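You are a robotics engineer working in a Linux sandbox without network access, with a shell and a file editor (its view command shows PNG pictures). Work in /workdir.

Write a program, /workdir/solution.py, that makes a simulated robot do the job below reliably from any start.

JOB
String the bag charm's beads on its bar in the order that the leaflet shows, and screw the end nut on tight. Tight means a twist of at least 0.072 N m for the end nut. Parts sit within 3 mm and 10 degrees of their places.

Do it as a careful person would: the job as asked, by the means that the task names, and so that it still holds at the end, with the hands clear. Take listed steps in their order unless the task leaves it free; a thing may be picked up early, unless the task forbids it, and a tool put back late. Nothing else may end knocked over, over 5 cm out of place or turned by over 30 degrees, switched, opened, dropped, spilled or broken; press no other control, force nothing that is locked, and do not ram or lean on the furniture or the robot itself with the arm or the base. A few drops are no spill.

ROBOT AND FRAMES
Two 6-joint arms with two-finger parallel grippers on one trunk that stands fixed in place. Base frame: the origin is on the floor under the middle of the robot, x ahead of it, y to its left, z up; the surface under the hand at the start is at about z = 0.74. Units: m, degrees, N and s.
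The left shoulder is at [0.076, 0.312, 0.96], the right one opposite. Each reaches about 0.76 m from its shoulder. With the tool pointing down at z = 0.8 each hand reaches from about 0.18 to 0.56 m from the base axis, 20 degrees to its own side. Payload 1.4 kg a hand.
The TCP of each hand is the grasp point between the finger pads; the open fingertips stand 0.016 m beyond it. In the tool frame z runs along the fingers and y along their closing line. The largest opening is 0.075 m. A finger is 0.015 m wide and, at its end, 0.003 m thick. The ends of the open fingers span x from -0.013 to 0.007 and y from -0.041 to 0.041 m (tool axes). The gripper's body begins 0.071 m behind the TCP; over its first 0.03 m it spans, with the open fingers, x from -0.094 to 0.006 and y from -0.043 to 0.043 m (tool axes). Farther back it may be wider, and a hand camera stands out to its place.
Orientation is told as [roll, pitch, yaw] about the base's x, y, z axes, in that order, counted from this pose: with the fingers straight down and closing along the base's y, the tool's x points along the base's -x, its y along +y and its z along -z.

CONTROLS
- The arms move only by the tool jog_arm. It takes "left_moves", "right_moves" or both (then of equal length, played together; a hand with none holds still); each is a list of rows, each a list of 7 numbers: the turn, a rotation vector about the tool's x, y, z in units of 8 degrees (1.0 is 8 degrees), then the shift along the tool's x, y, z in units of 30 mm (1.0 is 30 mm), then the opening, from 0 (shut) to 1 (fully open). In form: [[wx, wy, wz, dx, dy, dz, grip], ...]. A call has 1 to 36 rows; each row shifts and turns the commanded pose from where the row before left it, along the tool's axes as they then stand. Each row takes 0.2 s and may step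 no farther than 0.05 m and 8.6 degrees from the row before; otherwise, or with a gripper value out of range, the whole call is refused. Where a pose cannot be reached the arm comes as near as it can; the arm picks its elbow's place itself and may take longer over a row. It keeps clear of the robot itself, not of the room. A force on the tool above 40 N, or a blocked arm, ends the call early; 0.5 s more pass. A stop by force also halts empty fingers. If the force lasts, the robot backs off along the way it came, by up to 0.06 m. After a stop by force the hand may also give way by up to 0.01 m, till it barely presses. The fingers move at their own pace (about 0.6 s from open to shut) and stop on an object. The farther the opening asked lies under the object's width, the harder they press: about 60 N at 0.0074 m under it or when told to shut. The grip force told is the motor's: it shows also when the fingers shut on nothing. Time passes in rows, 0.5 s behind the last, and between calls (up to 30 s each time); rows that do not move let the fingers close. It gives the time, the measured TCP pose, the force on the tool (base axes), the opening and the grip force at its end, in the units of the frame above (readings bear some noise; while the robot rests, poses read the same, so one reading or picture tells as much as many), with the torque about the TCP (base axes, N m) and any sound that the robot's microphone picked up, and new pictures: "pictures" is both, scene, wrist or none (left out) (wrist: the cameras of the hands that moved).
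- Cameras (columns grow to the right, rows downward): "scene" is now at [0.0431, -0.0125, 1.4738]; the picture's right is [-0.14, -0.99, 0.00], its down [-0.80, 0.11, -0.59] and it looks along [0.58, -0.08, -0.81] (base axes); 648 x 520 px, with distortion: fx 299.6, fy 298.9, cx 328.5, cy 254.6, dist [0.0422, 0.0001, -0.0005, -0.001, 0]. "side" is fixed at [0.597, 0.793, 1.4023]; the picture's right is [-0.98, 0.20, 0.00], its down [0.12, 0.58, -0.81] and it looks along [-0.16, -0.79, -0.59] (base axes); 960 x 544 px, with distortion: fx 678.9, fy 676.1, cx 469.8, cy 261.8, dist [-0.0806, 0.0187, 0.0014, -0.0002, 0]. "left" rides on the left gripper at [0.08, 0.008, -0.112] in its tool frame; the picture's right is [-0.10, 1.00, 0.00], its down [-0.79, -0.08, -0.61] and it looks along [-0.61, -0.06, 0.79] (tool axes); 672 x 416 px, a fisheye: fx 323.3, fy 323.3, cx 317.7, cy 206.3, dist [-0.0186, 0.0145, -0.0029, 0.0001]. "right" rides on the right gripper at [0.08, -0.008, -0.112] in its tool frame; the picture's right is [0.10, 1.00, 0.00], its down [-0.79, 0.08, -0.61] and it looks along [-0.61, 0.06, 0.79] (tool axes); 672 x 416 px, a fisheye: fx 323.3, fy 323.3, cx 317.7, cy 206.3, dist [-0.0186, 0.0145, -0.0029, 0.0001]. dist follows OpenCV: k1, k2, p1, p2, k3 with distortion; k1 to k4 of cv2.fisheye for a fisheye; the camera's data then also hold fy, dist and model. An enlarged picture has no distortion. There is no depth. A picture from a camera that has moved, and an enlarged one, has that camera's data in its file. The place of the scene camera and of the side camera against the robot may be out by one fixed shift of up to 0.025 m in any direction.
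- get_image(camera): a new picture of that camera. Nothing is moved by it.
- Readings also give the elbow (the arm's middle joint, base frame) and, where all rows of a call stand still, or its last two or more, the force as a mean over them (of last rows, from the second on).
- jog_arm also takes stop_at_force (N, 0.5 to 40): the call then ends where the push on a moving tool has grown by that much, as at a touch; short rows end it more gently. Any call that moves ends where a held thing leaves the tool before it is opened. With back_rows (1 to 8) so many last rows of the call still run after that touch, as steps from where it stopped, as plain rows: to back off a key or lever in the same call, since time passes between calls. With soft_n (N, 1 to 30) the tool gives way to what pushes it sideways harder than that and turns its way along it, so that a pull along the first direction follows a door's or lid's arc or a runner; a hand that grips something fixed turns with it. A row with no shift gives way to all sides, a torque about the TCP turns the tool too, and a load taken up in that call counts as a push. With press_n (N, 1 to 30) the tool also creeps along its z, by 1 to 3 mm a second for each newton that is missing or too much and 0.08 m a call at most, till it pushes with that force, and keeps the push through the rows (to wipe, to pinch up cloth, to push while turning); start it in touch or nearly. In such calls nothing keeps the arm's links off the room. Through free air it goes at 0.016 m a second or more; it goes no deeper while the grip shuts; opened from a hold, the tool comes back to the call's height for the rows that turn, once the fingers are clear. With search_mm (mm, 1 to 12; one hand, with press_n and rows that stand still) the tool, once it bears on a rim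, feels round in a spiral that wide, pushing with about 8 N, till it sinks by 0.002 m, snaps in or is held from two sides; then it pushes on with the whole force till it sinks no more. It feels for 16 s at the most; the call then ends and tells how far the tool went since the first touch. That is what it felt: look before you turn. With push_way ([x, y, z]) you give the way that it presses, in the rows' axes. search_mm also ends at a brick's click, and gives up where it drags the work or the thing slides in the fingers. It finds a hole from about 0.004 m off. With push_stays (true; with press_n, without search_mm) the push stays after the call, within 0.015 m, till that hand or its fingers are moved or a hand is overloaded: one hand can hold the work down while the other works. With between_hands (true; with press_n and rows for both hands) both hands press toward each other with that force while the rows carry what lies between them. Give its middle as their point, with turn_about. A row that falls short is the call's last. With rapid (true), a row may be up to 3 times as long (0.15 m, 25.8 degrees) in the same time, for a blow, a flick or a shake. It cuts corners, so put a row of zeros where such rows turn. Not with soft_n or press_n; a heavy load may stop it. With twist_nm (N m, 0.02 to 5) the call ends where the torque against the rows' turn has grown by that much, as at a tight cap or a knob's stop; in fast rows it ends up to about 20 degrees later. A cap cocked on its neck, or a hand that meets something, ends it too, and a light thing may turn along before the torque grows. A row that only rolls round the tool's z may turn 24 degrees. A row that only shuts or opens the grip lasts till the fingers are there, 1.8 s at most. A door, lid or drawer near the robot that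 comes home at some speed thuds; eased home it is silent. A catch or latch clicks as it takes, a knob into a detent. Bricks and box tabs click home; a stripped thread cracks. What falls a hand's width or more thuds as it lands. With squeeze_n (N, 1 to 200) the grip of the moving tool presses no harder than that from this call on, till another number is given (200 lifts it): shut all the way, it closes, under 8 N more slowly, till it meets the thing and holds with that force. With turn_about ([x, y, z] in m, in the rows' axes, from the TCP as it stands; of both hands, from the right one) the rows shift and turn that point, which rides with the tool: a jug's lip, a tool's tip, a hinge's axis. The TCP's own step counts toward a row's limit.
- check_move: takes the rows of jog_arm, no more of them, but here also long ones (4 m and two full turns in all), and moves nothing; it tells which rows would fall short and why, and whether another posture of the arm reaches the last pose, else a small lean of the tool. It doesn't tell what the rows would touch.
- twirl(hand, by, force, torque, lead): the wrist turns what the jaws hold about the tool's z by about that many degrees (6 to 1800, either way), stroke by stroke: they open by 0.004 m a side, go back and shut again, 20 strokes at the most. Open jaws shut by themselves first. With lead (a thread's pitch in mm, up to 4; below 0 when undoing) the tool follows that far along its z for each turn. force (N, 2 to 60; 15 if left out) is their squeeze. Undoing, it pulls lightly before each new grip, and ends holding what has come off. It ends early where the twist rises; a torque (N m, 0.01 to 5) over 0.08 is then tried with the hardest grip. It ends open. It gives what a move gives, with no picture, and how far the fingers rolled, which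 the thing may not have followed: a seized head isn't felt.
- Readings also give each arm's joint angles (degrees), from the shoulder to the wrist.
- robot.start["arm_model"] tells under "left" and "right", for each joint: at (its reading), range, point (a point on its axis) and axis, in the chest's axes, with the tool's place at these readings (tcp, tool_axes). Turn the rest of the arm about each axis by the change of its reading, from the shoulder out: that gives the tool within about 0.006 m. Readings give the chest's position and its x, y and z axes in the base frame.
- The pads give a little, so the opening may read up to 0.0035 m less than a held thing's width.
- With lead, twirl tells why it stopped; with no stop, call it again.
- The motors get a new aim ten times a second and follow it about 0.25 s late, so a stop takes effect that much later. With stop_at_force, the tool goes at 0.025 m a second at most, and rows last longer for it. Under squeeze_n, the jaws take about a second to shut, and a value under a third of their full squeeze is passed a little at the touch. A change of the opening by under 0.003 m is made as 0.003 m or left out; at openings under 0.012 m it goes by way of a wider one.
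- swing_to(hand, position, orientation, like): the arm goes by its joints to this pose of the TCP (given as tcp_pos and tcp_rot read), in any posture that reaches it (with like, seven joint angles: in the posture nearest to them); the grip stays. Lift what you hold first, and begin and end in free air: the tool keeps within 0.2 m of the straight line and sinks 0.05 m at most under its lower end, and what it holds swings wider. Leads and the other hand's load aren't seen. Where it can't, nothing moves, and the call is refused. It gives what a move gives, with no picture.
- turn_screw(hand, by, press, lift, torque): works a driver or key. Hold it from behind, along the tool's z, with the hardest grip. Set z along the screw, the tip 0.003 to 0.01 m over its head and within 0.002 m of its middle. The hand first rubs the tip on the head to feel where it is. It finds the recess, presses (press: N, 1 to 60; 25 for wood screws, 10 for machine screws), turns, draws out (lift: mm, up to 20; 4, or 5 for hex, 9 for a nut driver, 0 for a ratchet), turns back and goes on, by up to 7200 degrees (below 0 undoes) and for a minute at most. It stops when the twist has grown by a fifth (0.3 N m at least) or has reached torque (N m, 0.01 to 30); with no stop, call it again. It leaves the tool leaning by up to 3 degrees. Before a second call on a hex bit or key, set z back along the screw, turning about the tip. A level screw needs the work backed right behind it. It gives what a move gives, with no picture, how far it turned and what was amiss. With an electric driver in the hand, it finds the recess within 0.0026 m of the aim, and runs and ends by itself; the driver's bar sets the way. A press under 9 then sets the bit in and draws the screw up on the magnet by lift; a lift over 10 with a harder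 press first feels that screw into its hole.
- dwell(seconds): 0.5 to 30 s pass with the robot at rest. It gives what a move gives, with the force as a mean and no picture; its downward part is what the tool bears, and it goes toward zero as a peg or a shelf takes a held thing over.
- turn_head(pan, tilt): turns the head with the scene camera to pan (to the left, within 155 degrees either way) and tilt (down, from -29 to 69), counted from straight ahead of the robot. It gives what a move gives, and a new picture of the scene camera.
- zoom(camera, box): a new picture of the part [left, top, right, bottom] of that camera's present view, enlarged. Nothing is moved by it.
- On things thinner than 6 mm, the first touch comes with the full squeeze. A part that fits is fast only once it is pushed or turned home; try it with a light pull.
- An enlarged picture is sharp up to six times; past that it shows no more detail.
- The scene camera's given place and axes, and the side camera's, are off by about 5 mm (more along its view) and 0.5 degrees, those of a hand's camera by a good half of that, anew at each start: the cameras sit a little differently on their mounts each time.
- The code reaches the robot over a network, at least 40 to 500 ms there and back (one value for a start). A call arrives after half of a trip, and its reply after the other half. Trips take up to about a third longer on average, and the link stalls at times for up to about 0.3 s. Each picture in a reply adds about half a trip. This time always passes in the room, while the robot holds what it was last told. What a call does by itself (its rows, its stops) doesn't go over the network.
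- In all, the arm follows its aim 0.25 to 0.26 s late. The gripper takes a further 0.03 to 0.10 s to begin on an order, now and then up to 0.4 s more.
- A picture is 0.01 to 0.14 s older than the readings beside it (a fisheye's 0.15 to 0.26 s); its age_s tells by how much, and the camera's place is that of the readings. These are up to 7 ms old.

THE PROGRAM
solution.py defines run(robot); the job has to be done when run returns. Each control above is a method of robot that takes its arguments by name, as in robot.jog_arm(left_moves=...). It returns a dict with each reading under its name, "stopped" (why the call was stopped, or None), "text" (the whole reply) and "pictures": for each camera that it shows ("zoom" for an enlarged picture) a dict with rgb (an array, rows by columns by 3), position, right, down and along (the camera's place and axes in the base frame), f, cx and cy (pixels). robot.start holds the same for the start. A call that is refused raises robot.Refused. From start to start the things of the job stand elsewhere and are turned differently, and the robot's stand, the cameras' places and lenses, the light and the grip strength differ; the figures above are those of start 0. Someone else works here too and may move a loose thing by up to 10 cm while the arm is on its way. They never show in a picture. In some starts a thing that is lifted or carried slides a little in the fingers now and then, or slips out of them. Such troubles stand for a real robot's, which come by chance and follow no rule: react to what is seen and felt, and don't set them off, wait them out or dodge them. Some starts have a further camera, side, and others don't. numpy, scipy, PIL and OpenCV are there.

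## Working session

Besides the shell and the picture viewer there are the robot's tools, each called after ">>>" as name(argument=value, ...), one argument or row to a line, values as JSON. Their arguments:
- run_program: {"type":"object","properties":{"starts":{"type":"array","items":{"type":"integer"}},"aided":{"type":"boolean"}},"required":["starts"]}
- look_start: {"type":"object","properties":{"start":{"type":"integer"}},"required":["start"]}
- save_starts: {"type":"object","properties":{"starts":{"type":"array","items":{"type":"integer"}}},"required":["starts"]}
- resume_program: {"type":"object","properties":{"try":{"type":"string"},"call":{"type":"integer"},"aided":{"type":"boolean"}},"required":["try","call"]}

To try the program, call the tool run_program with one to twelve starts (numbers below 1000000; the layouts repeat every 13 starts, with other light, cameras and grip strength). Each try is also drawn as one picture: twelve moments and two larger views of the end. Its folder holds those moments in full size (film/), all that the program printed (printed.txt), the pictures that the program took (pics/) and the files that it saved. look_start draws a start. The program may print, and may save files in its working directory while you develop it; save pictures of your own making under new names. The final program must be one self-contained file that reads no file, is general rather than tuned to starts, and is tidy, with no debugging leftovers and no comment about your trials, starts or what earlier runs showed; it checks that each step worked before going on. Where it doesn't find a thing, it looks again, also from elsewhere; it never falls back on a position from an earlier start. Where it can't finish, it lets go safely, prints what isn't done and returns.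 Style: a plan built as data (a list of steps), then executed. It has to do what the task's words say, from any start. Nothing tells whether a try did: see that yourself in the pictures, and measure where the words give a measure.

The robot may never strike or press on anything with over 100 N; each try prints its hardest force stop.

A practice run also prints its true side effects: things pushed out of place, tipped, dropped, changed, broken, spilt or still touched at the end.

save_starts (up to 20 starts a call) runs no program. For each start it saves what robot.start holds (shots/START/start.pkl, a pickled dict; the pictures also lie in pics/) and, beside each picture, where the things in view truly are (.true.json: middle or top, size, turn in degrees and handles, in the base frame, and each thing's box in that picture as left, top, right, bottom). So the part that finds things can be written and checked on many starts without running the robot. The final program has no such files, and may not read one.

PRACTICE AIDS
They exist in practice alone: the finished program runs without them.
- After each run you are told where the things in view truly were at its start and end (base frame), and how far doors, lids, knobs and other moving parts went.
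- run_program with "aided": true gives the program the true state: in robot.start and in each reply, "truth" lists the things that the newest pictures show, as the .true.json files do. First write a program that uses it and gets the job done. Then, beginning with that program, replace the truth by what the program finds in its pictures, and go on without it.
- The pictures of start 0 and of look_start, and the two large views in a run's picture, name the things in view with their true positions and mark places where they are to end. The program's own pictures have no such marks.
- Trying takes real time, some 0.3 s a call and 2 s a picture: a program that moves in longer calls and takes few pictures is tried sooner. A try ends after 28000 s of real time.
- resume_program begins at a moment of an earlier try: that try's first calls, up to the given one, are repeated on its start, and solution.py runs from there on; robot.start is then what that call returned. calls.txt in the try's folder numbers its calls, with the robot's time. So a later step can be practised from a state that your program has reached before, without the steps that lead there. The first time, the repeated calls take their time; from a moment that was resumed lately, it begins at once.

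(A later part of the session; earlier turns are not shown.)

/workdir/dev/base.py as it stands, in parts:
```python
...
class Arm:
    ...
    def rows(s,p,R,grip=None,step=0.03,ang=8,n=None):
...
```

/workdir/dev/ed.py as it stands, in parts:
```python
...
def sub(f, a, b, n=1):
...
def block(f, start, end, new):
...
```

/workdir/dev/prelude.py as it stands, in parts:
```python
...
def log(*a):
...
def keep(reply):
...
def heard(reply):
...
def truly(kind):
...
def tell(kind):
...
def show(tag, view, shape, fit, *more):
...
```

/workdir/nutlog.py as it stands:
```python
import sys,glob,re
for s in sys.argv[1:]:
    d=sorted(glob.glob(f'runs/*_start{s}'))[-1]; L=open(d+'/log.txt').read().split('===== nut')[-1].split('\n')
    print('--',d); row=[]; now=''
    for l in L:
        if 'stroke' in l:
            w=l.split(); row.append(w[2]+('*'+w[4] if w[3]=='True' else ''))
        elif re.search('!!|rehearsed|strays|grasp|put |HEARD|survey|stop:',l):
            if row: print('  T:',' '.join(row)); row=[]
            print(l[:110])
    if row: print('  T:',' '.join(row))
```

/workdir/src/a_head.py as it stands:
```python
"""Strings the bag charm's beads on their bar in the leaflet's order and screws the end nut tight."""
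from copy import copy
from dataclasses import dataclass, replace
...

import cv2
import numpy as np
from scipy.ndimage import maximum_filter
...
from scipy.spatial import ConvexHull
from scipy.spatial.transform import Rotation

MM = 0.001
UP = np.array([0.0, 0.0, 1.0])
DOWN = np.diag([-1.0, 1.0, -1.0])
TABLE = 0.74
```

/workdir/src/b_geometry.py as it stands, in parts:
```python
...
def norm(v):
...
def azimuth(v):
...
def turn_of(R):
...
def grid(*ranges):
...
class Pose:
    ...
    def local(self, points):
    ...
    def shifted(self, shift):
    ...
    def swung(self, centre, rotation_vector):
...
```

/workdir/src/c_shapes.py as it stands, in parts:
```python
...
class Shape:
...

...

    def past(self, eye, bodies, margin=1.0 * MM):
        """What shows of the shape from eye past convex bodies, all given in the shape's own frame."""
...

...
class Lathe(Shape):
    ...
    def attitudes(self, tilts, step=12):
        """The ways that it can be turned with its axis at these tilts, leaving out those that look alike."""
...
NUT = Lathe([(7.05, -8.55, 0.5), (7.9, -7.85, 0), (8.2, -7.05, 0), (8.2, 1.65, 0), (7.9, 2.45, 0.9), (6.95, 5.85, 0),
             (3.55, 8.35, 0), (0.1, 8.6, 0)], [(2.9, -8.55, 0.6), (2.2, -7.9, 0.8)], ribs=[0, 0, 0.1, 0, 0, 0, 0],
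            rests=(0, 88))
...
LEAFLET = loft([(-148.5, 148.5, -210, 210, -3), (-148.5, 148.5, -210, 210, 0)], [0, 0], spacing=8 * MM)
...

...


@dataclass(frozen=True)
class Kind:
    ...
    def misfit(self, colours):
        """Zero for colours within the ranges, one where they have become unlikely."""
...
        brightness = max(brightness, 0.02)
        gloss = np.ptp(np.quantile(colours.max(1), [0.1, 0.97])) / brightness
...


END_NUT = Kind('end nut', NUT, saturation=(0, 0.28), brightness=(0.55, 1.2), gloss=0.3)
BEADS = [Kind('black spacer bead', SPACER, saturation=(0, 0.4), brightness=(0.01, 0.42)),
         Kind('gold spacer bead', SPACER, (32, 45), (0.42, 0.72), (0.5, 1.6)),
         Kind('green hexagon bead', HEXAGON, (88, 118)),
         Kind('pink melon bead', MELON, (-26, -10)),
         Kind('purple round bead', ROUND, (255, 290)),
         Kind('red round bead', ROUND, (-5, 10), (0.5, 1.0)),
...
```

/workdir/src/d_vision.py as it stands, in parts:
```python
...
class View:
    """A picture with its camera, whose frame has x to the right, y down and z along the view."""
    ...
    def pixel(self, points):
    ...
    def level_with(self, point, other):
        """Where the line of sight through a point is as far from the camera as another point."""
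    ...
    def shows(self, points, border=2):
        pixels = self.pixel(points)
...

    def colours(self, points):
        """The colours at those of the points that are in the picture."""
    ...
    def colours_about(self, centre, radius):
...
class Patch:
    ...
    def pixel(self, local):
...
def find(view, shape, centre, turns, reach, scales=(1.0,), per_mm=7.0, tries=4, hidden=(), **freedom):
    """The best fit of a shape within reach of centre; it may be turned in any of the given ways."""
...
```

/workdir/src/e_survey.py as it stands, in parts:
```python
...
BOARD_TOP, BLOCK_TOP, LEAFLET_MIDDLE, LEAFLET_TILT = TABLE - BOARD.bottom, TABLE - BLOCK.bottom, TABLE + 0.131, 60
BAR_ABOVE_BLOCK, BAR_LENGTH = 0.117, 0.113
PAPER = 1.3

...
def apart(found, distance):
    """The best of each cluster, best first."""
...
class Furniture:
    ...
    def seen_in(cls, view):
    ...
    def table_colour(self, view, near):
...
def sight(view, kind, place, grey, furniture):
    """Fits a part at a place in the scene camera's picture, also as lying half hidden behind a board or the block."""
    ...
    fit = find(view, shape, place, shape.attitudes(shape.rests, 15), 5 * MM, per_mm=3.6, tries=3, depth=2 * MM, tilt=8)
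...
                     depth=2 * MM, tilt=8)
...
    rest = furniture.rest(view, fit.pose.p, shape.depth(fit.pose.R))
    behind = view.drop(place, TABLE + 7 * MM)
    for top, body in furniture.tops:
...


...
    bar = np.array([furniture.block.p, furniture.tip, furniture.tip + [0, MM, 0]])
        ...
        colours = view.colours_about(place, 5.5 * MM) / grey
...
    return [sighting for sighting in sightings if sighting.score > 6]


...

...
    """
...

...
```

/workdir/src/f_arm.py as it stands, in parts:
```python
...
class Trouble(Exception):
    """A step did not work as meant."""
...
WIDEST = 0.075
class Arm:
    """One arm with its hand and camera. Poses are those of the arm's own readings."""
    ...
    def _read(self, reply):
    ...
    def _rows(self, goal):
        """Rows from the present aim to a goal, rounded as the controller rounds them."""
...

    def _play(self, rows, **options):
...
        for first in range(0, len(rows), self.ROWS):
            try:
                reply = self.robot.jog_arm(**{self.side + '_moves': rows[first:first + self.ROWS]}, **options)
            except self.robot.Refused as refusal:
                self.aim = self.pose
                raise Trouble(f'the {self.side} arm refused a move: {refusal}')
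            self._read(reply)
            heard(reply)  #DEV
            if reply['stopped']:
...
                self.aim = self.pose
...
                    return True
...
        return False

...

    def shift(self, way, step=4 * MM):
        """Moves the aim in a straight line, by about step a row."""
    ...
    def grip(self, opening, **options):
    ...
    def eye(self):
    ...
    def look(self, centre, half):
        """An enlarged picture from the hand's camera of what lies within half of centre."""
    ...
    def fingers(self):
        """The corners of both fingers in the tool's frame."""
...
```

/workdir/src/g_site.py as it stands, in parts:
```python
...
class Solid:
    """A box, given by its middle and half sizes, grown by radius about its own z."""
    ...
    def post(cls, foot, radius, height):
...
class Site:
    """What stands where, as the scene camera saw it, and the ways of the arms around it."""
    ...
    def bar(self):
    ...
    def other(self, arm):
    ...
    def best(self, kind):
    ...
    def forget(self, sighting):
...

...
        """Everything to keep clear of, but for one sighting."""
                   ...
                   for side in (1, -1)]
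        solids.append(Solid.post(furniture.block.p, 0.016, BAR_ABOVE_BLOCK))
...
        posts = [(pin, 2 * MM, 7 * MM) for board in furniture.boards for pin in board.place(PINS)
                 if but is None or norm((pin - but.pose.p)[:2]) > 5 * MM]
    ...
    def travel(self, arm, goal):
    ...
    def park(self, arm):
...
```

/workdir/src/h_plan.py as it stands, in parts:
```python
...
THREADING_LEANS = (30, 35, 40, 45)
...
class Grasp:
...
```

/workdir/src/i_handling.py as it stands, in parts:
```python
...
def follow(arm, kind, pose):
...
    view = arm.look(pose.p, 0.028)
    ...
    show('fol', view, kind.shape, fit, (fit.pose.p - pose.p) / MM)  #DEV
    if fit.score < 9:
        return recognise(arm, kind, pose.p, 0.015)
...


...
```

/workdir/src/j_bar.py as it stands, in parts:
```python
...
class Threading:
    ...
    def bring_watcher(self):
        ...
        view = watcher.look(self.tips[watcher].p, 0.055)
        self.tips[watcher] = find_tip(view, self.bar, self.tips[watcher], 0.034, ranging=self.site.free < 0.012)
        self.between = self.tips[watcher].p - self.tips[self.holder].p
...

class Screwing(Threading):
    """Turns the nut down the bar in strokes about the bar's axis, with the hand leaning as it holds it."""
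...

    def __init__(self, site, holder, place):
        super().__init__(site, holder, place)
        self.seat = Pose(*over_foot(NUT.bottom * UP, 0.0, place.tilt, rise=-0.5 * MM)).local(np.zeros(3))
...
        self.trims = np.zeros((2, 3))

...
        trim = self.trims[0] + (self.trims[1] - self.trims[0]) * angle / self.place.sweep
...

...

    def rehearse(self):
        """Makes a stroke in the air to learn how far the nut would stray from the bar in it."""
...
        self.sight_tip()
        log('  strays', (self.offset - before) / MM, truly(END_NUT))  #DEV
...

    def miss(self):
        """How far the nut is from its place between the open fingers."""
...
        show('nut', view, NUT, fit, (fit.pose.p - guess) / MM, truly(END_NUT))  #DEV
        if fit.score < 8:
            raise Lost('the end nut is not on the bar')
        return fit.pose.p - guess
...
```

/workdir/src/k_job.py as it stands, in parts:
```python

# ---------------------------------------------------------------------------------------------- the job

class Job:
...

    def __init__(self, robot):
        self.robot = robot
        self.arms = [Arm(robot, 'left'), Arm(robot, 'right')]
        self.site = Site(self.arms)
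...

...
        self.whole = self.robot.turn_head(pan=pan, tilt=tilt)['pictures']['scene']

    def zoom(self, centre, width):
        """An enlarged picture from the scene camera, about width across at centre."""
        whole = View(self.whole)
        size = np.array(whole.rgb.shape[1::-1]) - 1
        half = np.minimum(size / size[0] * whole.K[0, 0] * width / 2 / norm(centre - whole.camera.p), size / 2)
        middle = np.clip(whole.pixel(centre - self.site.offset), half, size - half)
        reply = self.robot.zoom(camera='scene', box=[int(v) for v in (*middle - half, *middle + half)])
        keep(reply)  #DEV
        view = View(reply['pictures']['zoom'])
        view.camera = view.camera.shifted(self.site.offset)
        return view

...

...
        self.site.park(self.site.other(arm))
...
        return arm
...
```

```bash
cd /workdir && cat > /tmp/e2.py <<'EOF'
exec(open('/workdir/dev/ed.py').read())
sub('src/a_head.py','from scipy.spatial import C','from scipy.optimize import linear_sum_assignment\nfrom scipy.spatial import C')
sub('src/a_head.py','from dataclasses import dataclass, replace\n','from dataclasses import dataclass, replace\nfrom functools import partial\n')
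sub('src/c_shapes.py','    def past(','''    def bare(self):
        """The same shape showing nothing but its outline."""
        plain = copy(self)
        plain.crease = np.minimum(self.crease, 0)
        return plain

    def past(''')
sub('src/c_shapes.py','''        hue, saturation, brightness = cv2.cvtColor(np.float32([[np.median(colours, 0)]]), cv2.COLOR_RGB2HSV)[0, 0]
''','''        hue, saturation, brightness = typical(colours)
''')
sub('src/c_shapes.py','@dataclass(frozen=True)','''def typical(colours):
    """The hue, saturation and brightness of the median colour."""
    return cv2.cvtColor(np.float32([[np.median(colours, 0)]]), cv2.COLOR_RGB2HSV)[0, 0]


@dataclass(frozen=True)''')
sub('src/d_vision.py','''        return ((pixels > border) & (pixels < np.array(self.rgb.shape[1::-1]) - border)).all(-1)
''','''        within = ((pixels > border) & (pixels < np.array(self.rgb.shape[1::-1]) - border)).all(-1)
        return within & (self.camera.local(points)[..., 2] > 0)
''')
sub('src/e_survey.py','''    rest = furniture.rest(view, fit.pose.p, shape.depth(fit.pose.R))
''','''    if fit.score < 10:
        faint = find(view, shape.bare(), place, shape.attitudes(shape.rests, 30), 5 * MM, per_mm=1.7, tries=2,
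                     depth=2 * MM, tilt=8)
        fit = max(fit, faint, key=lambda one: one.score)
    rest = furniture.rest(view, fit.pose.p, shape.depth(fit.pose.R))
''')
sub('src/e_survey.py','def sight_parts(view, centre, furniture):\n    """The beads and nuts that lie about in an enlarged picture."""','def sight_parts(view, centre, furniture, kinds):\n    """The parts of these kinds that lie about in an enlarged picture."""')
sub('src/e_survey.py','''        sightings += [sight(view, kind, place, grey, furniture) for kind in BEADS + [END_NUT]
                      if kind.misfit(colours) < 1.3]
''','''        sightings += [sight(view, kind, place, grey, furniture) for kind in kinds if kind.misfit(colours) < 1.3]
''')
open('src/e_survey.py','a').write('''

def read_leaflet(view, leaflet):
    """The beads in the order of the leaflet's panels, by the part drawn in the top right corner of each.

    The panels stand five to a row; the first shows the bar and the last the end nut.
    """
    def ink(right, down):
        across, along = grid(right + np.linspace(-5, 5, 9), down + np.linspace(-4, 4, 9))
        points = leaflet.place(LEAFLET.corners.max(0) - np.column_stack([along, across, 0 * along]) * MM)
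        if not view.shows(points).all():
            raise Trouble('part of the leaflet is out of view')
        return view.colours(points)

    corners = [(78.3 + 80.4 * column, 39.4 + 87.6 * row) for row in range(2) for column in range(5)]
    icons = [PAPER * ink(right, down) / np.median(ink(right - 8, down + 22), 0) for right, down in corners]
    drawn = [icon.min() < 0.82 * PAPER for icon in icons] + [False]
    *beads, nut = icons[1:max(2, drawn.index(False))]
    misfits = np.array([[kind.misfit(icon) for kind in BEADS] for icon in beads]).reshape(-1, len(BEADS))
    paleness = np.array([[typical(icon)[1] - np.mean(kind.saturation) for kind in BEADS] for icon in beads])
    panels, kinds = linear_sum_assignment(misfits + paleness.reshape(misfits.shape) ** 2)
    log('leaflet', [BEADS[k].name[:3] for k in kinds], misfits[panels, kinds], END_NUT.misfit(nut))  #DEV
    room = BAR_LENGTH - sum(2 * BEADS[k].shape.top for k in kinds)
    if not 2 * MM < room < 0.015 or misfits[panels, kinds].max() > 0.9 or typical(nut)[1] > 0.35:
        raise Trouble('the leaflet could not be read')
    return [BEADS[k] for k in kinds]
''')
sub('src/e_survey.py','BAR_ABOVE_BLOCK, BAR_LENGTH = 0.117, 0.113','BAR_ABOVE_BLOCK, BAR_LENGTH = 0.117, 0.113\nPAPER = 1.3')
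# arms
block('src/f_arm.py','    def _play(','    def shift(','''    def _play(self, rows, **options):
        """Plays rows; tells whether they ended early at the twist that the options ask for."""
        for first in range(0, len(rows), self.ROWS):
            try:
                reply = self.robot.jog_arm(**{self.side + '_moves': rows[first:first + self.ROWS]}, **options)
            except self.robot.Refused as refusal:
                self.aim = self.pose
                raise Trouble(f'the {self.side} arm refused a move: {refusal}')
            self._read(reply)
            heard(reply)  #DEV
            if reply['stopped']:
                log('  stop:', reply['stopped'])  #DEV
                self.aim = self.pose
                if 'twist_nm' in options and ('twist' in reply['stopped'] or 'torque' in reply['stopped']):
                    return True
                raise Trouble(f'the {self.side} arm {reply["stopped"].split(";")[0]}')
        return False

    def move(self, *goals, **options):
        return self._play([row for goal in goals for row in self._rows(goal)], **options)

''')
sub('src/g_site.py','''        solids += [Solid(top, np.abs(shape.corners).max(0) * [1, 1, 0.5] + [0, 0, 0]) for top, shape in
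                   [(pose.shifted(UP * shape.bottom / 2), shape) for pose, shape in furniture.tops]]
        if bar:
            solids.append(Solid.post(furniture.block.p, 0.016, BAR_ABOVE_BLOCK))
''','''        solids.append(Solid.post(furniture.block.p, 0.016, BAR_ABOVE_BLOCK))
        solids += [Solid(top.shifted(UP * shape.bottom / 2), np.ptp(shape.corners, axis=0) / 2)
                   for top, shape in furniture.tops]
''')
sub('src/g_site.py','def solids(self, but=None, bar=True):','def solids(self, but=None):')
sub('src/i_handling.py','''    return fit.pose if fit.score > 9 else recognise(arm, kind, pose.p, 0.015)
''','''    if fit.score < 9:
        return recognise(arm, kind, pose.p, 0.015)
    return Pose(0.4 * fit.pose.p + 0.6 * view.level_with(fit.pose.p, pose.p), fit.pose.R)
''')
sub('src/i_handling.py','"""Looks again at a part that was seen a moment ago."""','"""Looks again at a part that was seen a moment ago; its distance, the least certain, is averaged."""')
sub('src/j_bar.py',"0.034, ranging=False)","0.034, ranging=self.bar.radius < np.ptp(self.bar.corners[:, 0]) / 4)")
sub('src/j_bar.py',"ranging=self.bar.radius < np.ptp(self.bar.corners[:, 0]) / 4)","ranging=self.site.free < 0.012)")
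sub('src/j_bar.py',"PITCH = 0.7 * MM\n\n\n","")
block('src/j_bar.py','class Screwing',None,'''class Screwing(Threading):
    """Turns the nut down the bar in strokes about the bar's axis, with the hand leaning as it holds it."""
    LEAD_IN, STROKES, SQUEEZE, OPENING = 8.0, 80, 45.0, 0.044
    TWIST, LEAST_TURNS = 0.1, 2.5

    def __init__(self, site, holder, place):
        super().__init__(site, holder, place)
        self.seat = Pose(*over_foot(NUT.bottom * UP, 0.0, place.tilt, rise=-0.5 * MM)).local(np.zeros(3))
        self.begin, self.angle, self.turns = None, 0.0, 0.0
        self.trims = np.zeros((2, 3))

    def aim_at(self, angle):
        """The hand's aim at an angle of the stroke, counted clockwise, trimmed between the stroke's two ends."""
        trim = self.trims[0] + (self.trims[1] - self.trims[0]) * angle / self.place.sweep
        return self.begin.swung(self.begin.place(self.seat), -np.radians(angle) * UP).shifted(trim)

    def swing(self, angle, sink=0.0, **options):
        """Turns the hand about the nut to an angle of the stroke; tells whether the nut's twist stopped it."""
        parts = [*np.linspace(0, 1, int(abs(angle - self.angle) / 7.5) + 2)[1:], 1, 1]
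        stopped = self.holder.move(*[self.aim_at(self.angle + part * (angle - self.angle)).shifted(-part * sink * UP)
                                     for part in parts], **options)
        self.angle = np.degrees(turn_of(self.begin.R @ self.holder.aim.R.T)[2])
        return stopped

    def rehearse(self):
        """Makes a stroke in the air to learn how far the nut would stray from the bar in it."""
        self.begin, before, tip = self.holder.aim, self.offset, self.tips[self.holder]
        self.swing(self.place.sweep)
        self.sight_tip()
        log('  strays', (self.offset - before) / MM, truly(END_NUT))  #DEV
        self.trims[1], self.tips[self.holder] = before - self.offset, tip

    def miss(self):
        """How far the nut is from its place between the open fingers."""
        guess = self.holder.pose.place(self.seat)
        view = self.holder.look(guess, 0.032)
        fit = find(view, NUT, guess, [np.eye(3)], 12 * MM, (0.96, 1, 1.04), depth=4 * MM, tilt=3)
        show('nut', view, NUT, fit, (fit.pose.p - guess) / MM, truly(END_NUT))  #DEV
        if fit.score < 8:
            raise Lost('the end nut is not on the bar')
        return fit.pose.p - guess

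    def regrip(self):
        """Goes back with open fingers to where a stroke begins, till they stand well around the nut, and grips it."""
        for turn in range(5):
            self.swing(0)
            self.swing(self.LEAD_IN)
            miss = self.miss()
            fine = norm(miss) < (2.5 + 0.4 * turn) * MM
            self.trims[0] += miss * (0.5 if fine else 0.9)
            if fine:
                self.holder.grip(0, squeeze_n=self.SQUEEZE)
                if self.holder.width > 0.8 * NUT.width:
                    return
                self.holder.grip(self.OPENING)
        raise Trouble('the fingers would not settle around the end nut')

    def stroke(self, sink=0.0, **options):
        """Turns the gripped nut and lets go of it; tells whether its twist ended the stroke."""
        self.holder.kind, first = None, self.angle
        try:
            stopped = self.swing(self.place.sweep, sink, **options)
            twist = self.holder.torque[2]  #DEV
            tell(END_NUT)  #DEV
        finally:
            self.holder.grip(self.OPENING)
        self.turns += (self.angle - first) / 360
        if not stopped:
            self.trims[1] += 0.6 * self.miss()
        log(' stroke', self.turns, twist, stopped, self.angle, self.trims.ravel() / MM)  #DEV
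        return stopped

    def start(self):
        """Sets the nut on the tip and gives it its first turn with a light push."""
        self.hover(self.place.yaw)
        self.rehearse()
        self.hover(self.place.yaw)
        self.bring_watcher()
        self.put_on(4 * MM)
        self.site.park(self.watcher)
        self.begin, self.angle = self.holder.aim, 0.0
        self.stroke(1.5 * MM)
        while self.turns < 0.8:
            self.regrip()
            self.stroke(1.5 * MM)

    def come_back(self):
        """Brings the open fingers down around the nut again if they have left it."""
        holder = self.holder
        if norm(holder.aim.p - self.aim_at(self.angle).p) > 0.02:
            holder.opening, self.angle = self.OPENING, 0.0
            self.site.travel(holder, self.aim_at(0).shifted(0.04 * UP))
            holder.shift(self.aim_at(0).p - holder.aim.p)

    def tighten(self):
        """Turns the nut till its twist has stopped two strokes running."""
        self.come_back()
        stops = 0
        for _ in range(self.STROKES):
            self.regrip()
            stops = stops + 1 if self.stroke(twist_nm=self.TWIST) else 0
            if stops >= 2 and self.turns > self.LEAST_TURNS:
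                self.miss()
                return let_go(self.holder)
        raise Trouble('the end nut does not get tight')
''')
open('src/k_job.py','w').write('''

# ---------------------------------------------------------------------------------------------- the job

class Job:
    HEAD_POSES = [(5, 55), (-6, 50), (15, 52), (0, 60)]

    def __init__(self, robot):
        self.robot = robot
        self.arms = [Arm(robot, 'left'), Arm(robot, 'right')]
        self.site = Site(self.arms)
        self.whole, self.head_turns = None, 0
        self.order, self.stations, self.screwing = [], {}, None
        self.failed_grasps, self.false_sightings, self.offered = [], [], None

    def turn_head(self):
        pan, tilt = self.HEAD_POSES[self.head_turns % len(self.HEAD_POSES)]
        self.head_turns += 1
        self.whole = self.robot.turn_head(pan=pan, tilt=tilt)['pictures']['scene']

    def zoom(self, centre, width):
        """An enlarged picture from the scene camera, about width across at centre."""
        whole = View(self.whole)
        size = np.array(whole.rgb.shape[1::-1]) - 1
        half = np.minimum(size / size[0] * whole.K[0, 0] * width / 2 / norm(centre - whole.camera.p), size / 2)
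        middle = np.clip(whole.pixel(centre - self.site.offset), half, size - half)
        reply = self.robot.zoom(camera='scene', box=[int(v) for v in (*middle - half, *middle + half)])
        keep(reply)  #DEV
        view = View(reply['pictures']['zoom'])
        view.camera = view.camera.shifted(self.site.offset)
        return view

    def nearer_arm(self, point):
        return min(self.arms, key=lambda arm: norm(arm.chain.base - point))

    def peer_at(self, point, height, back, tilt=45):
        """Puts the nearer hand where its camera has a point in view, with the fingers above and short of it."""
        arm = self.nearer_arm(point)
        arm.opening = WIDEST
        self.site.park(self.site.other(arm))
        yaw = azimuth(point - arm.chain.base) + arm.sign * 10 * (self.head_turns % 3 - 1)
        self.site.travel(arm, Pose(*over_foot(point + height * UP, yaw, tilt, ahead=-back)))
        return arm

    def clear_hands(self):
        """Puts down what a hand holds, and takes both hands out of the way."""
        for arm in self.arms:
            if arm.kind and arm.width > 5 * MM:
                arm.shift(0.02 * UP)
                self.site.park(self.site.other(arm))
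                self.site.sightings.insert(0, set_down(self.site, arm, self.stations[arm.kind is END_NUT]))
            elif arm.width < 0.03:
                let_go(arm)
        for arm in self.arms:
            self.site.park(arm)

    def look_round(self):
        """Finds the leaflet, the boards and the block, and reads the order of the beads."""
        self.clear_hands()
        self.turn_head()
        furniture = Furniture.seen_in(self.zoom(np.array([0.6, 0.05, 0.79]), 0.85 + 0.15 * min(self.head_turns, 3)))
        if furniture is None:
            raise Trouble('the block with the bar and the leaflet were not found')
        self.site.furniture = furniture
        self.clear_hands()
        self.order = read_leaflet(self.zoom(furniture.leaflet.p, 0.58), furniture.leaflet)

    def calibrate(self):
        for arm in self.arms:
            arm.calibrate()

    def register(self):
        """Shifts what the scene camera saw to where a hand sees the bar, and plans how to work there."""
        site, tip = self.site, self.site.furniture.tip
        view = self.peer_at(tip, 0.035, 0.04).look(tip, 0.065)
        shift = (find_tip(view, site.bar, Pose(tip, np.eye(3)), 0.045).p - tip) * [1, 1, 0]
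        site.offset = site.offset + shift
        for pose in site.furniture.leaflet, site.furniture.block, *site.furniture.boards:
            pose.p = pose.p + shift
        self.stations = {turning: {(arm, tilt): station(site, arm, tilt, turning)
                                   for arm in self.arms for tilt in THREADING_LEANS} for turning in (False, True)}

    def note(self, sightings):
        """Keeps the likeliest sighting for each place, with less trust in those that proved false before."""
        for one in sightings:
            one.score *= 0.4 ** sum(one.kind is false.kind and norm(one.pose.p - false.pose.p) < 0.015
                                    for false in self.false_sightings)
        self.site.sightings = apart(self.site.sightings + sightings, 0.012)
        log('survey', ' '.join(f'{s.kind.name[:3]}{s.score:.0f}' for s in self.site.sightings[:16]))  #DEV

    def scan_table(self, rows, reach):
        """Looks for the loose parts with the scene camera, in rows so far ahead of the bar."""
        furniture, found = self.site.furniture, []
        kinds = [kind for kind in BEADS + [END_NUT] if kind not in self.site.strung]
        for x, y in zip(*grid(rows, np.arange(-reach, reach + 0.01, 0.19))):
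            centre = np.array([furniture.block.p[0] + x, furniture.block.p[1] + y, BOARD_TOP])
            found += sight_parts(self.zoom(centre, 0.3), centre, furniture, kinds)
        self.note(found)

    def survey(self):
        self.clear_hands()
        self.site.sightings = []
        self.scan_table([0.03, -0.16], 0.38)

    def search(self, kind):
        """Looks for a part with the hands' cameras from close by, spot by spot, till one shows it plainly."""
        furniture = self.site.furniture
        for x, y in zip(*grid([-0.02, 0.1, -0.15], [0.08, 0.21, 0.34, -0.08, -0.21, -0.34])):
            spot = np.array([furniture.block.p[0] + x, furniture.block.p[1] + y, BOARD_TOP])
            try:
                view = self.peer_at(spot, 0.1, 0.08, 20).look(spot, 0.11)
            except Trouble:
                continue
            self.note(sight_parts(view, spot, furniture, [kind]))
            if self.trust(kind) > 14:
                return

    def trust(self, kind):
        return getattr(self.site.best(kind), 'score', 0.0)

    def locate(self, kind):
        """The best sighting of a part; while that is doubtful, it looks farther afield and then from close by."""
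        doubts = sum(false.kind is kind for false in self.false_sightings)
        if self.trust(kind) < (12 if doubts else 8):
            self.clear_hands()
            self.scan_table([0.2, -0.3], 0.38)
            self.scan_table([0.03, -0.16], 0.57) if self.trust(kind) < 12 else None
        if self.trust(kind) < (12 if doubts > 1 else 5):
            self.search(kind)
        if self.site.best(kind) is None:
            raise Lost(f'the {kind.name} was not found')
        return self.site.best(kind)

    def take(self, kind):
        """Picks a part up; gives the arm and its station, or no station if the part has to be set down again."""
        site, stations, sighting = self.site, self.stations[kind is END_NUT], self.locate(kind)
        grasp = part = None
        self.false_sightings.append(sighting)
        for turn in range(4):
            chosen, to_bar = choose_grasp(site, sighting, stations, self.failed_grasps, grasp)
            settled, grasp = grasp and (chosen.like(grasp) or turn == 3 and chosen.arm is grasp.arm), chosen
            log(' grasp', grasp.arm.side, grasp.yaw, grasp.tilt, grasp.rise / MM, grasp.ahead / MM, grasp.cost, to_bar)  #DEV
            grasp.arm.opening = grasp.opening
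            if settled:
                break
            self.failed_grasps.append(grasp)
            site.park(site.other(grasp.arm))
            site.travel(grasp.arm, grasp.pose(kind.shape, sighting.pose).shifted(0.055 * UP))
            part = recognise(grasp.arm, kind, sighting.pose.p, 0.03)
            log(' seen', (part.p - sighting.pose.p) / MM, tilt_of(kind.shape, part.axis), truly(kind))  #DEV
            sighting.pose = Pose(sighting.pose.p, part.R)
            self.failed_grasps.pop()
        self.false_sightings.pop()
        self.failed_grasps.append(grasp)
        pick(grasp, kind, part)
        self.failed_grasps.clear()
        site.forget(sighting)
        return grasp.arm, stations[grasp.arm, grasp.tilt] if to_bar else None

    def fetch(self, kind):
        """Gets a part into a hand that can hold it upright over the bar, setting it down between grasps as needed."""
        for _ in range(5):
            arm, place = self.take(kind)
            if place:
                self.offered = kind
                return arm, place
            self.site.sightings.insert(0, set_down(self.site, arm, self.stations[kind is END_NUT]))
        raise Trouble(f'the {kind.name} would not stand upright')

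    def on_bar(self, kind):
        """Whether a part sits on top of the strung beads, by the scene camera or else by a hand's camera."""
        shape, furniture = kind.shape, self.site.furniture
        place = furniture.tip - (self.site.free - shape.top) * UP
        self.clear_hands()
        view = self.zoom(place, 0.3)
        fit = find(view, shape, place, shape.attitudes([0]), 5 * MM, per_mm=3.6, depth=2 * MM, tilt=3)
        misfit = kind.misfit(view.colours_about(fit.pose.p, 0.7 * shape.radius) / furniture.table_colour(view, place))
        show('stack', view, shape, fit, (fit.pose.p - place) / MM, misfit)  #DEV
        if fit.score > 12 and misfit < 1 and norm(fit.pose.p - place) < 5 * MM:
            return True
        try:
            seen = recognise(self.peer_at(place, 0.04, 0.06), kind, place, 0.02)
        except Lost:
            return False
        log(' peered', (seen.p - place) / MM, tilt_of(shape, seen.axis))  #DEV
        return tilt_of(shape, seen.axis) < 20 and norm(seen.p - place) < 0.022

    def string(self, kind):
        if not (self.offered is kind and self.on_bar(kind)):
            string_bead(self.site, *self.fetch(kind))
            if not self.on_bar(kind):
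                raise Lost(f'the {kind.name} is not on the bar')
        tell(kind)  #DEV
        self.site.strung.append(kind)

    def start_nut(self):
        if not (self.screwing and self.screwing.turns and self.on_bar(END_NUT)):
            self.screwing = Screwing(self.site, *self.fetch(END_NUT))
            self.screwing.start()

    def tighten_nut(self):
        try:
            self.screwing.tighten()
        except Lost:
            self.survey()
            self.start_nut()
            self.screwing.tighten()


@dataclass
class Step:
    title: str
    action: callable
    regroup: callable
    attempts: int = 4


def execute(plan):
    """Carries out the steps in order, regrouping and trying again after trouble; gives those that are left undone."""
    for number, step in enumerate(plan):
        log('=====', step.title.replace('string the ', '').replace('start the end ', '').replace('screw the end nut ', ''))  #DEV
        for attempt in range(step.attempts):
            try:
                if attempt:
                    step.regroup()
                step.action()
                break
            except Trouble as trouble:
                print(f'Trying to {step.title}: {trouble}.')
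                log('!!', trouble)  #DEV
        else:
            return plan[number:]
    return []


def run(robot):
    job = Job(robot)
    undone = execute([Step('find the bar and read the leaflet', job.look_round, job.clear_hands),
                      Step("check the hands' cameras", job.calibrate, job.clear_hands),
                      Step('measure where the bar stands', job.register, job.look_round),
                      Step('find the parts', job.survey, job.clear_hands)])
    plan = [*[Step(f'string the {kind.name}', partial(job.string, kind), job.survey, 10) for kind in job.order],
            Step('start the end nut', job.start_nut, job.survey, 10),
            Step('screw the end nut tight', job.tighten_nut, job.clear_hands)]
    undone = undone + plan if undone else execute(plan)
    undone += execute([Step('take the hands clear', job.clear_hands, lambda: None)])
    print('Not done: ' + '; '.join(step.title for step in undone) + '.' if undone else 'The charm is finished.')
''')
EOF
python /tmp/e2.py && python build.py && sed -i "s/split('===== nut')\[1\]/split('===== nut')[-1]/; s/row.append(f\"{w\[2\]}\")/row.append(w[2]+('*'+w[4] if w[3]=='True' else ''))/; s/HEARD|survey/HEARD|survey|stop:/" nutlog.py && rm -rf runs/019_*/pics
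```

```text
1835 lines
```

>>> run_program(
  starts=[0,2],
  aided=true,
)

```text
start 0: the program ran to its end; ended at 949 s after 591 calls; force stops 0; side effects: none; picture: runs/021_start0/film.png
truly, at the start (base frame, m): gold spacer bead middle [0.56, 0.209, 0.757], turned -131.0 degrees; teal round bead middle [0.568, -0.191, 0.76], turned 21.0 degrees; white hexagon bead middle [0.528, -0.19, 0.759], turned -69.0 degrees; pink melon bead middle [0.551, 0.113, 0.762], turned 86.0 degrees; yellow cube bead middle [0.581, 0.294, 0.748], turned 105.0 degrees; purple round bead middle [0.484, 0.22, 0.76], turned 172.0 degrees; black spacer bead middle [0.471, -0.129, 0.745], turned -89.0 degrees; end nut middle [0.482, -0.178, 0.76], turned -145.0 degrees
truly, at the end (base frame, m): gold spacer bead middle [0.55, 0.004, 0.781], turned -142.0 degrees; teal round bead middle [0.55, 0.004, 0.794], turned 30.0 degrees; white hexagon bead middle [0.55, 0.004, 0.81], turned -63.0 degrees; pink melon bead middle [0.55, 0.004, 0.828], turned 55.0 degrees; yellow cube bead middle [0.55, 0.004, 0.847], turned 130.0 degrees; purple round bead middle [0.55, 0.004, 0.863], turned 149.0 degrees; black spacer bead middle [0.55, 0.004, 0.877], turned -84.0 degrees; end nut middle [0.55, 0.005, 0.89], turned -108.0 degrees; bead board middle [0.539, -0.165, 0.749], turned -90.0 degrees; bead board middle [0.54, 0.175, 0.749], turned -90.0 degrees; green hexagon bead middle [0.512, 0.125, 0.759], turned -90.0 degrees
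The charm is finished.

start 2: the program ran to its end; ended at 1758 s after 960 calls; force stops 1, the hardest at 40 N; side effects: charm bar tipped; picture: runs/021_start2/film.png
truly, at the start (base frame, m): gold spacer bead middle [0.552, 0.285, 0.757], turned 126.0 degrees; teal round bead middle [0.427, 0.01, 0.748], turned 35.0 degrees; white hexagon bead middle [0.556, -0.174, 0.747], turned -42.0 degrees; pink melon bead middle [0.583, 0.327, 0.762], turned 2.0 degrees; yellow cube bead middle [0.555, 0.222, 0.76], turned 40.0 degrees; purple round bead middle [0.468, 0.225, 0.748], turned -147.0 degrees; black spacer bead middle [0.511, 0.042, 0.745], turned 87.0 degrees; end nut middle [0.643, -0.067, 0.748], turned -97.0 degrees; green hexagon bead middle [0.511, 0.227, 0.759], turned -93.0 degrees; bead board middle [0.542, 0.275, 0.749], turned -93.0 degrees; charm bar middle [0.55, 0.105, 0.819], turned -90.0 degrees; beading block middle [0.55, 0.105, 0.756], turned -90.0 degrees; bead board middle [0.54, -0.065, 0.749], turned -90.0 degrees; red round bead middle [0.568, -0.04, 0.76], turned -90.0 degrees
truly, at the end (base frame, m): gold spacer bead middle [0.397, -0.321, 0.751], turned 63.0 degrees; teal round bead middle [0.386, -0.314, 0.751], turned -121.0 degrees; white hexagon bead middle [0.372, -0.306, 0.751], turned -121.0 degrees; pink melon bead middle [0.357, -0.296, 0.752], turned -122.0 degrees; yellow cube bead middle [0.34, -0.287, 0.751], turned -121.0 degrees; purple round bead middle [0.326, -0.279, 0.751], turned 59.0 degrees; black spacer bead middle [0.314, -0.271, 0.751], turned -121.0 degrees; end nut middle [0.3, -0.263, 0.751], turned -122.0 degrees; charm bar middle [0.365, -0.302, 0.752], turned -119.0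 degrees; bead board middle [0.54, -0.065, 0.749], turned -90.0 degrees; green hexagon bead middle [0.49, 0.308, 0.759], turned -121.0 degrees
Trying to start the end nut: the hand's camera does not show the bar's tip.
Trying to start the end nut: the left arm fell short by 154 mm.
Trying to start the end nut: the left arm stopped in row 12 (left hand): the force on the tool passed its limit at 40 N (the readings are from after the stop).
Trying to start the end nut: the end nut would not stand upright.
Trying to start the end nut: the left arm stopped in row 20 (left hand): the held thing left the tool.
Trying to start the end nut: the end nut would not stand upright.
Trying to start the end nut: the fingers could not get down around the end nut.
Trying to start the end nut: the fingers missed the end nut.
Trying to start the end nut: the left arm fell short by 66 mm.
Trying to start the end nut: the left arm fell short by 68 mm.
Not done: start the end nut; screw the end nut tight.
```

```bash
cd /workdir && python nutlog.py 0; python nutlog.py 2 | head -48; grep -E "stack|peered|leaflet" runs/021_start0/log.txt runs/021_start2/log.txt -h | cut -c1-110 | head -24
```

```text
-- runs/021_start0
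 grasp right 18 45 0 0 0.13 True
 grasp right 18 45 0 0 -1.37 True
  strays [2.6 3.7 4.9] T[552, 4, 923]|2
  T: 0.03 -0.01 0 0.01 0.06 0.04 0.06 0.09 0.05 0.07 0.03 -0.01 0 0.05 0.02 0.03 0.03 0.05 0.02 0 -0.01 0.02 0.05 0.02 0.02 0.01 0.04 0.02 0.05 0.05
  stop: stopped in row 5 (right hand): the torque grew by the amount asked; the commanded pose is now the meas
  T: -0.04*34.9
  stop: stopped in row 3 (right hand): the torque grew by the amount asked; the commanded pose is now the meas
  T: -0.1*14.44
-- runs/021_start2
 grasp right -7.05 45 4 0 1.8 False
 grasp right -10.23 45 2 0 -0.57 False
  put [ 0.3 -0.2  0.7] 84 -33
 grasp left -60 40 0 0 0.04 True
 grasp left -60 40 0 0 -1.46 True
  strays [-1.4  9.2  0.5] T[543, 116, 927]|0
!! the hand's camera does not show the bar's tip
  put [0.4 0.1 0.7] -24 40
!! the left arm fell short by 154 mm
  put [0.4 0.1 0.7] -24 40
  stop: stopped in row 12 (left hand): the force on the tool passed its limit at 40 N (the readings are from a
!! the left arm stopped in row 12 (left hand): the force on the tool passed its limit at 40 N (the readings ar
  put [0.4 0.1 0.7] -24 40
survey gre38 red24 end20 end16 end10 end6 end6
 grasp left -24.61 40 0 0 0.04 False
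 grasp left -26.02 40 0 0 -1.45 False
  put [0.4 0.1 0.7] -24 21
 grasp left -21.3 45 0 0 0.14 False
 grasp left -23.25 40 0 0 -1.46 False
  put [0.4 0.1 0.7] -24 30
 grasp left -23.23 45 0 0 0.12 False
 grasp left -24.67 40 0 0 -1.46 False
  put [0.4 0.2 0.7] 48 -33
 grasp left -24 35 0 0 0.07 True
 grasp right 49.18 45 0 0 0.19 False
 grasp right 49.19 45 0 0 -1.31 False
  put [0.4 0.1 0.7] -48 -33
 grasp left -36 40 0 0 0.05 True
 grasp left -45.17 45 0 0 -1.29 False
  put [0.3 0.1 0.7] -108 -33
!! the end nut would not stand upright
survey gre37 end28 red22 end10 end9 end8 end7 end7 end7 end6
 grasp left -102.75 45 0 0 0.67 False
 grasp right 73.7 45 0 0 0.26 False
 grasp left -105.52 45 0 0 0.69 False
 grasp left -110.26 35 2 0 -0.43 False
  put [0.3 0.1 0.7] -96 -24
  stop: stopped in row 20 (left hand): the held thing left the tool; the commanded pose is now the measured on
!! the left arm stopped in row 20 (left hand): the held thing left the tool
survey gre36 end29 red22 end12 end11 end9 end9 end7 end7 end7 end6 end6 end6
 grasp left -93.25 45 0 0 0.59 False
 grasp left -94.47 45 0 0 -0.9 False
  put [0.3 0.1 0.7] 36 -33
 grasp left -36 40 0 0 0.04 True
 grasp right 37.12 45 0 0 0.27 False
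 grasp right 36.48 45 0 0 -1.22 False
  put [0.4 0.1 0.7] 144 -33
===== find the bar and read the leaflet
leaflet ['gol', 'tea', 'whi', 'pin', 'yel', 'pur', 'bla'] [0. 0. 0. 0. 0. 0. 0.] 0
   24 stack 42/0.67 [-0.1 -0.2 -1. ] 0
   50 stack 18/0.47 [ 2.3 -0.1 -3.3] 0
   79 stack 45/0.75 [ 1.2 -0.  -2. ] 0
   103 stack 23/0.40 [ 2.2 -0.8 -4.1] 0
   135 stack 27/0.49 [-0.3 -0.6 -2.3] 0
   162 stack 13/0.35 [-0.6  0.  -1.4] 0
   183 stack 19/0.46 [ 0.1 -0.4 -2.3] 0
===== find the bar and read the leaflet
leaflet ['gol', 'tea', 'whi', 'pin', 'yel', 'pur', 'bla'] [0. 0. 0. 0. 0. 0. 0.] 0
   25 stack 43/0.62 [ 2.4 -1.5 -2. ] 0
   47 stack 12/0.41 [ 2.9 -1.  -2.5] 0
 peered [  8.8  -4.1 -10.8] 6.81
   81 stack 48/0.71 [ 2.4 -1.5 -2.6] 0
   113 stack 29/0.39 [ 2.5 -1.5 -3.8] 0
   142 stack 24/0.46 [ 1.5 -2.1 -2.5] 0
   163 stack 15/0.43 [ 1.2 -0.8 -1.7] 0
   192 stack 15/0.36 [ 1.2 -1.4 -3. ] 0
```

View /workdir/runs/021_start2/film.png

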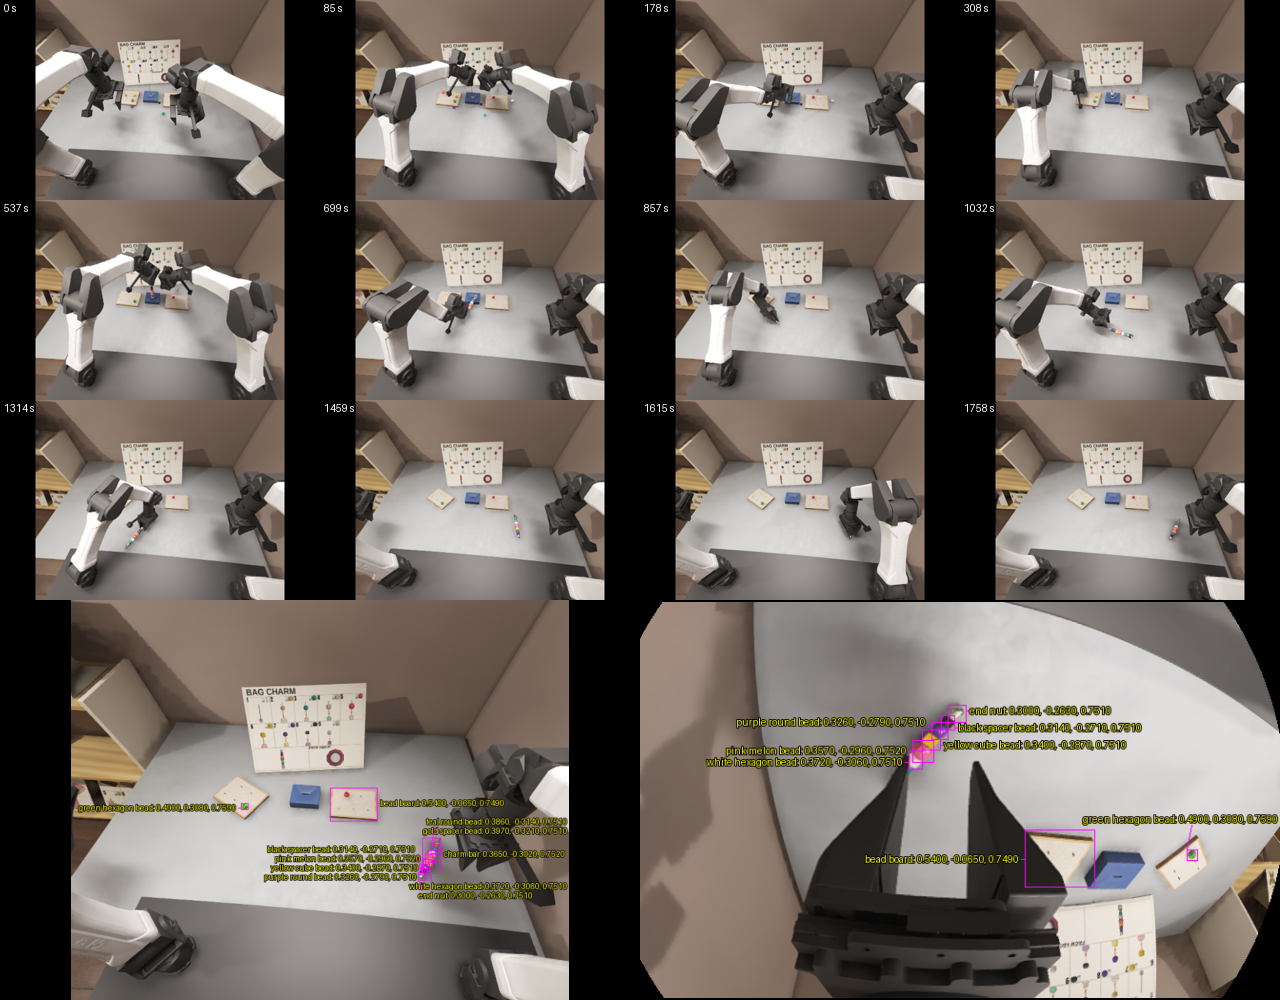

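```bash
cd /workdir && awk '/===== nut/,0' runs/021_start2/log.txt | awk '/strays/,/!!/' | head -34 | cut -c1-100; grep -A8 "stop:" runs/021_start0/log.txt | cut -c1-110 | head -14
```

```text
  strays [-1.4  9.2  0.5] T[543, 116, 927]|0
   207 hold 28/0.58 [ 1.5  0.3 11.4] [ 0. -0.  1.] 15.2
   208 bar 40/0.62 [ 0.3 -0.6  0.3]
   209 bar 34/0.51 [ 2.6 -5.1  7.9]
   210 hold 27/0.58 [ 1.4  0.4 11.3] [ 0. -0.  1.] 15.2
   211 side 12/0.59 [ 0.5 -0.1 -0.7]
   212 bar 44/0.61 [-0.5 -0.   0.5]
   213 bar 41/0.56 [-0.  -0.   0.1]
  gauge [ 0.8  3.8 24. ] [-2.6  1. ] T[551, 109, 921]|3
   214 hold 23/0.51 [ 1.1  0.3 11.7] [ 0. -0.  1.] 15.2
   215 side 10/0.51 [-0.8  0.8  0.1]
   216 bar 45/0.62 [ 0.1 -1.   0.4]
   217 bar 48/0.59 [ 0. -0.  0.]
  gauge [-0.7  0.   7. ] [-2.1  0.3] T[549, 105, 904]|3
   218 hold 23/0.51 [ 1.5  0.3 11. ] [ 0. -0.  1.] 15.2
   219 side 12/0.59 [ 0.2  0.4 -0.1]
   220 bar 46/0.60 [-0.7 -0.5  0.4]
   221 bar 50/0.58 [-0.2  0.   0.1]
  gauge [ 0.3 -0.9  5.3] [-2.3  0.5] T[550, 104, 903]|4
   222 hold 26/0.56 [ 1.2  0.2 11.4] [ 0. -0.  1.] 15.2
   223 side 10/0.54 [-0.   0.4  0. ]
   224 bar 45/0.61 [ 0.6  0.  -0.4]
   225 bar 48/0.58 [-0.  -0.  -0.1]
  gauge [0.4 0.3 4.2] [-2.3  0.5] T[550, 105, 901]|4
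   226 hold 28/0.58 [ 1.9  0.3 11.3] [ 0.  -0.1  1. ] 15.2
   227 side 11/0.52 [0.8 1.1 0.1]
  gauge [ 0.5  1.3 -2.3] [-0.   0.1] T[550, 107, 894]|1
   228 hold 26/0.56 [ 2.2 -0.4 11.2] [-0.  -0.1  1. ] 15.2
   229 side 14/0.61 [ 0.1  1.  -0.3]
   230 bar 34/0.64 [-1.5  2.7  4.6]
   231 bar -3/0.21 [-1.6  0.9  2.6]
!! the hand's camera does not show the bar's tip
  stop: stopped in row 5 (right hand): the torque grew by the amount asked; the commanded pose is now the meas
  now T[550, 6, 890]|1
 stroke 6.1 -0.04 True 34.9 [-2.7  1.2  4.9 -5.8 -0.2 -1.7]
   287 nut 33/0.67 [-1.4 -0.2 -0.9] T[550, 5, 890]|0
  stop: stopped in row 3 (right hand): the torque grew by the amount asked; the commanded pose is now the meas
  now T[550, 5, 890]|0
 stroke 6.12 -0.1 True 14.44 [-3.4  1.1  4.4 -5.8 -0.2 -1.7]
   288 nut 37/0.74 [ 0.1 -2.8 -1.8] T[550, 5, 890]|0
===== take the hands clear
```

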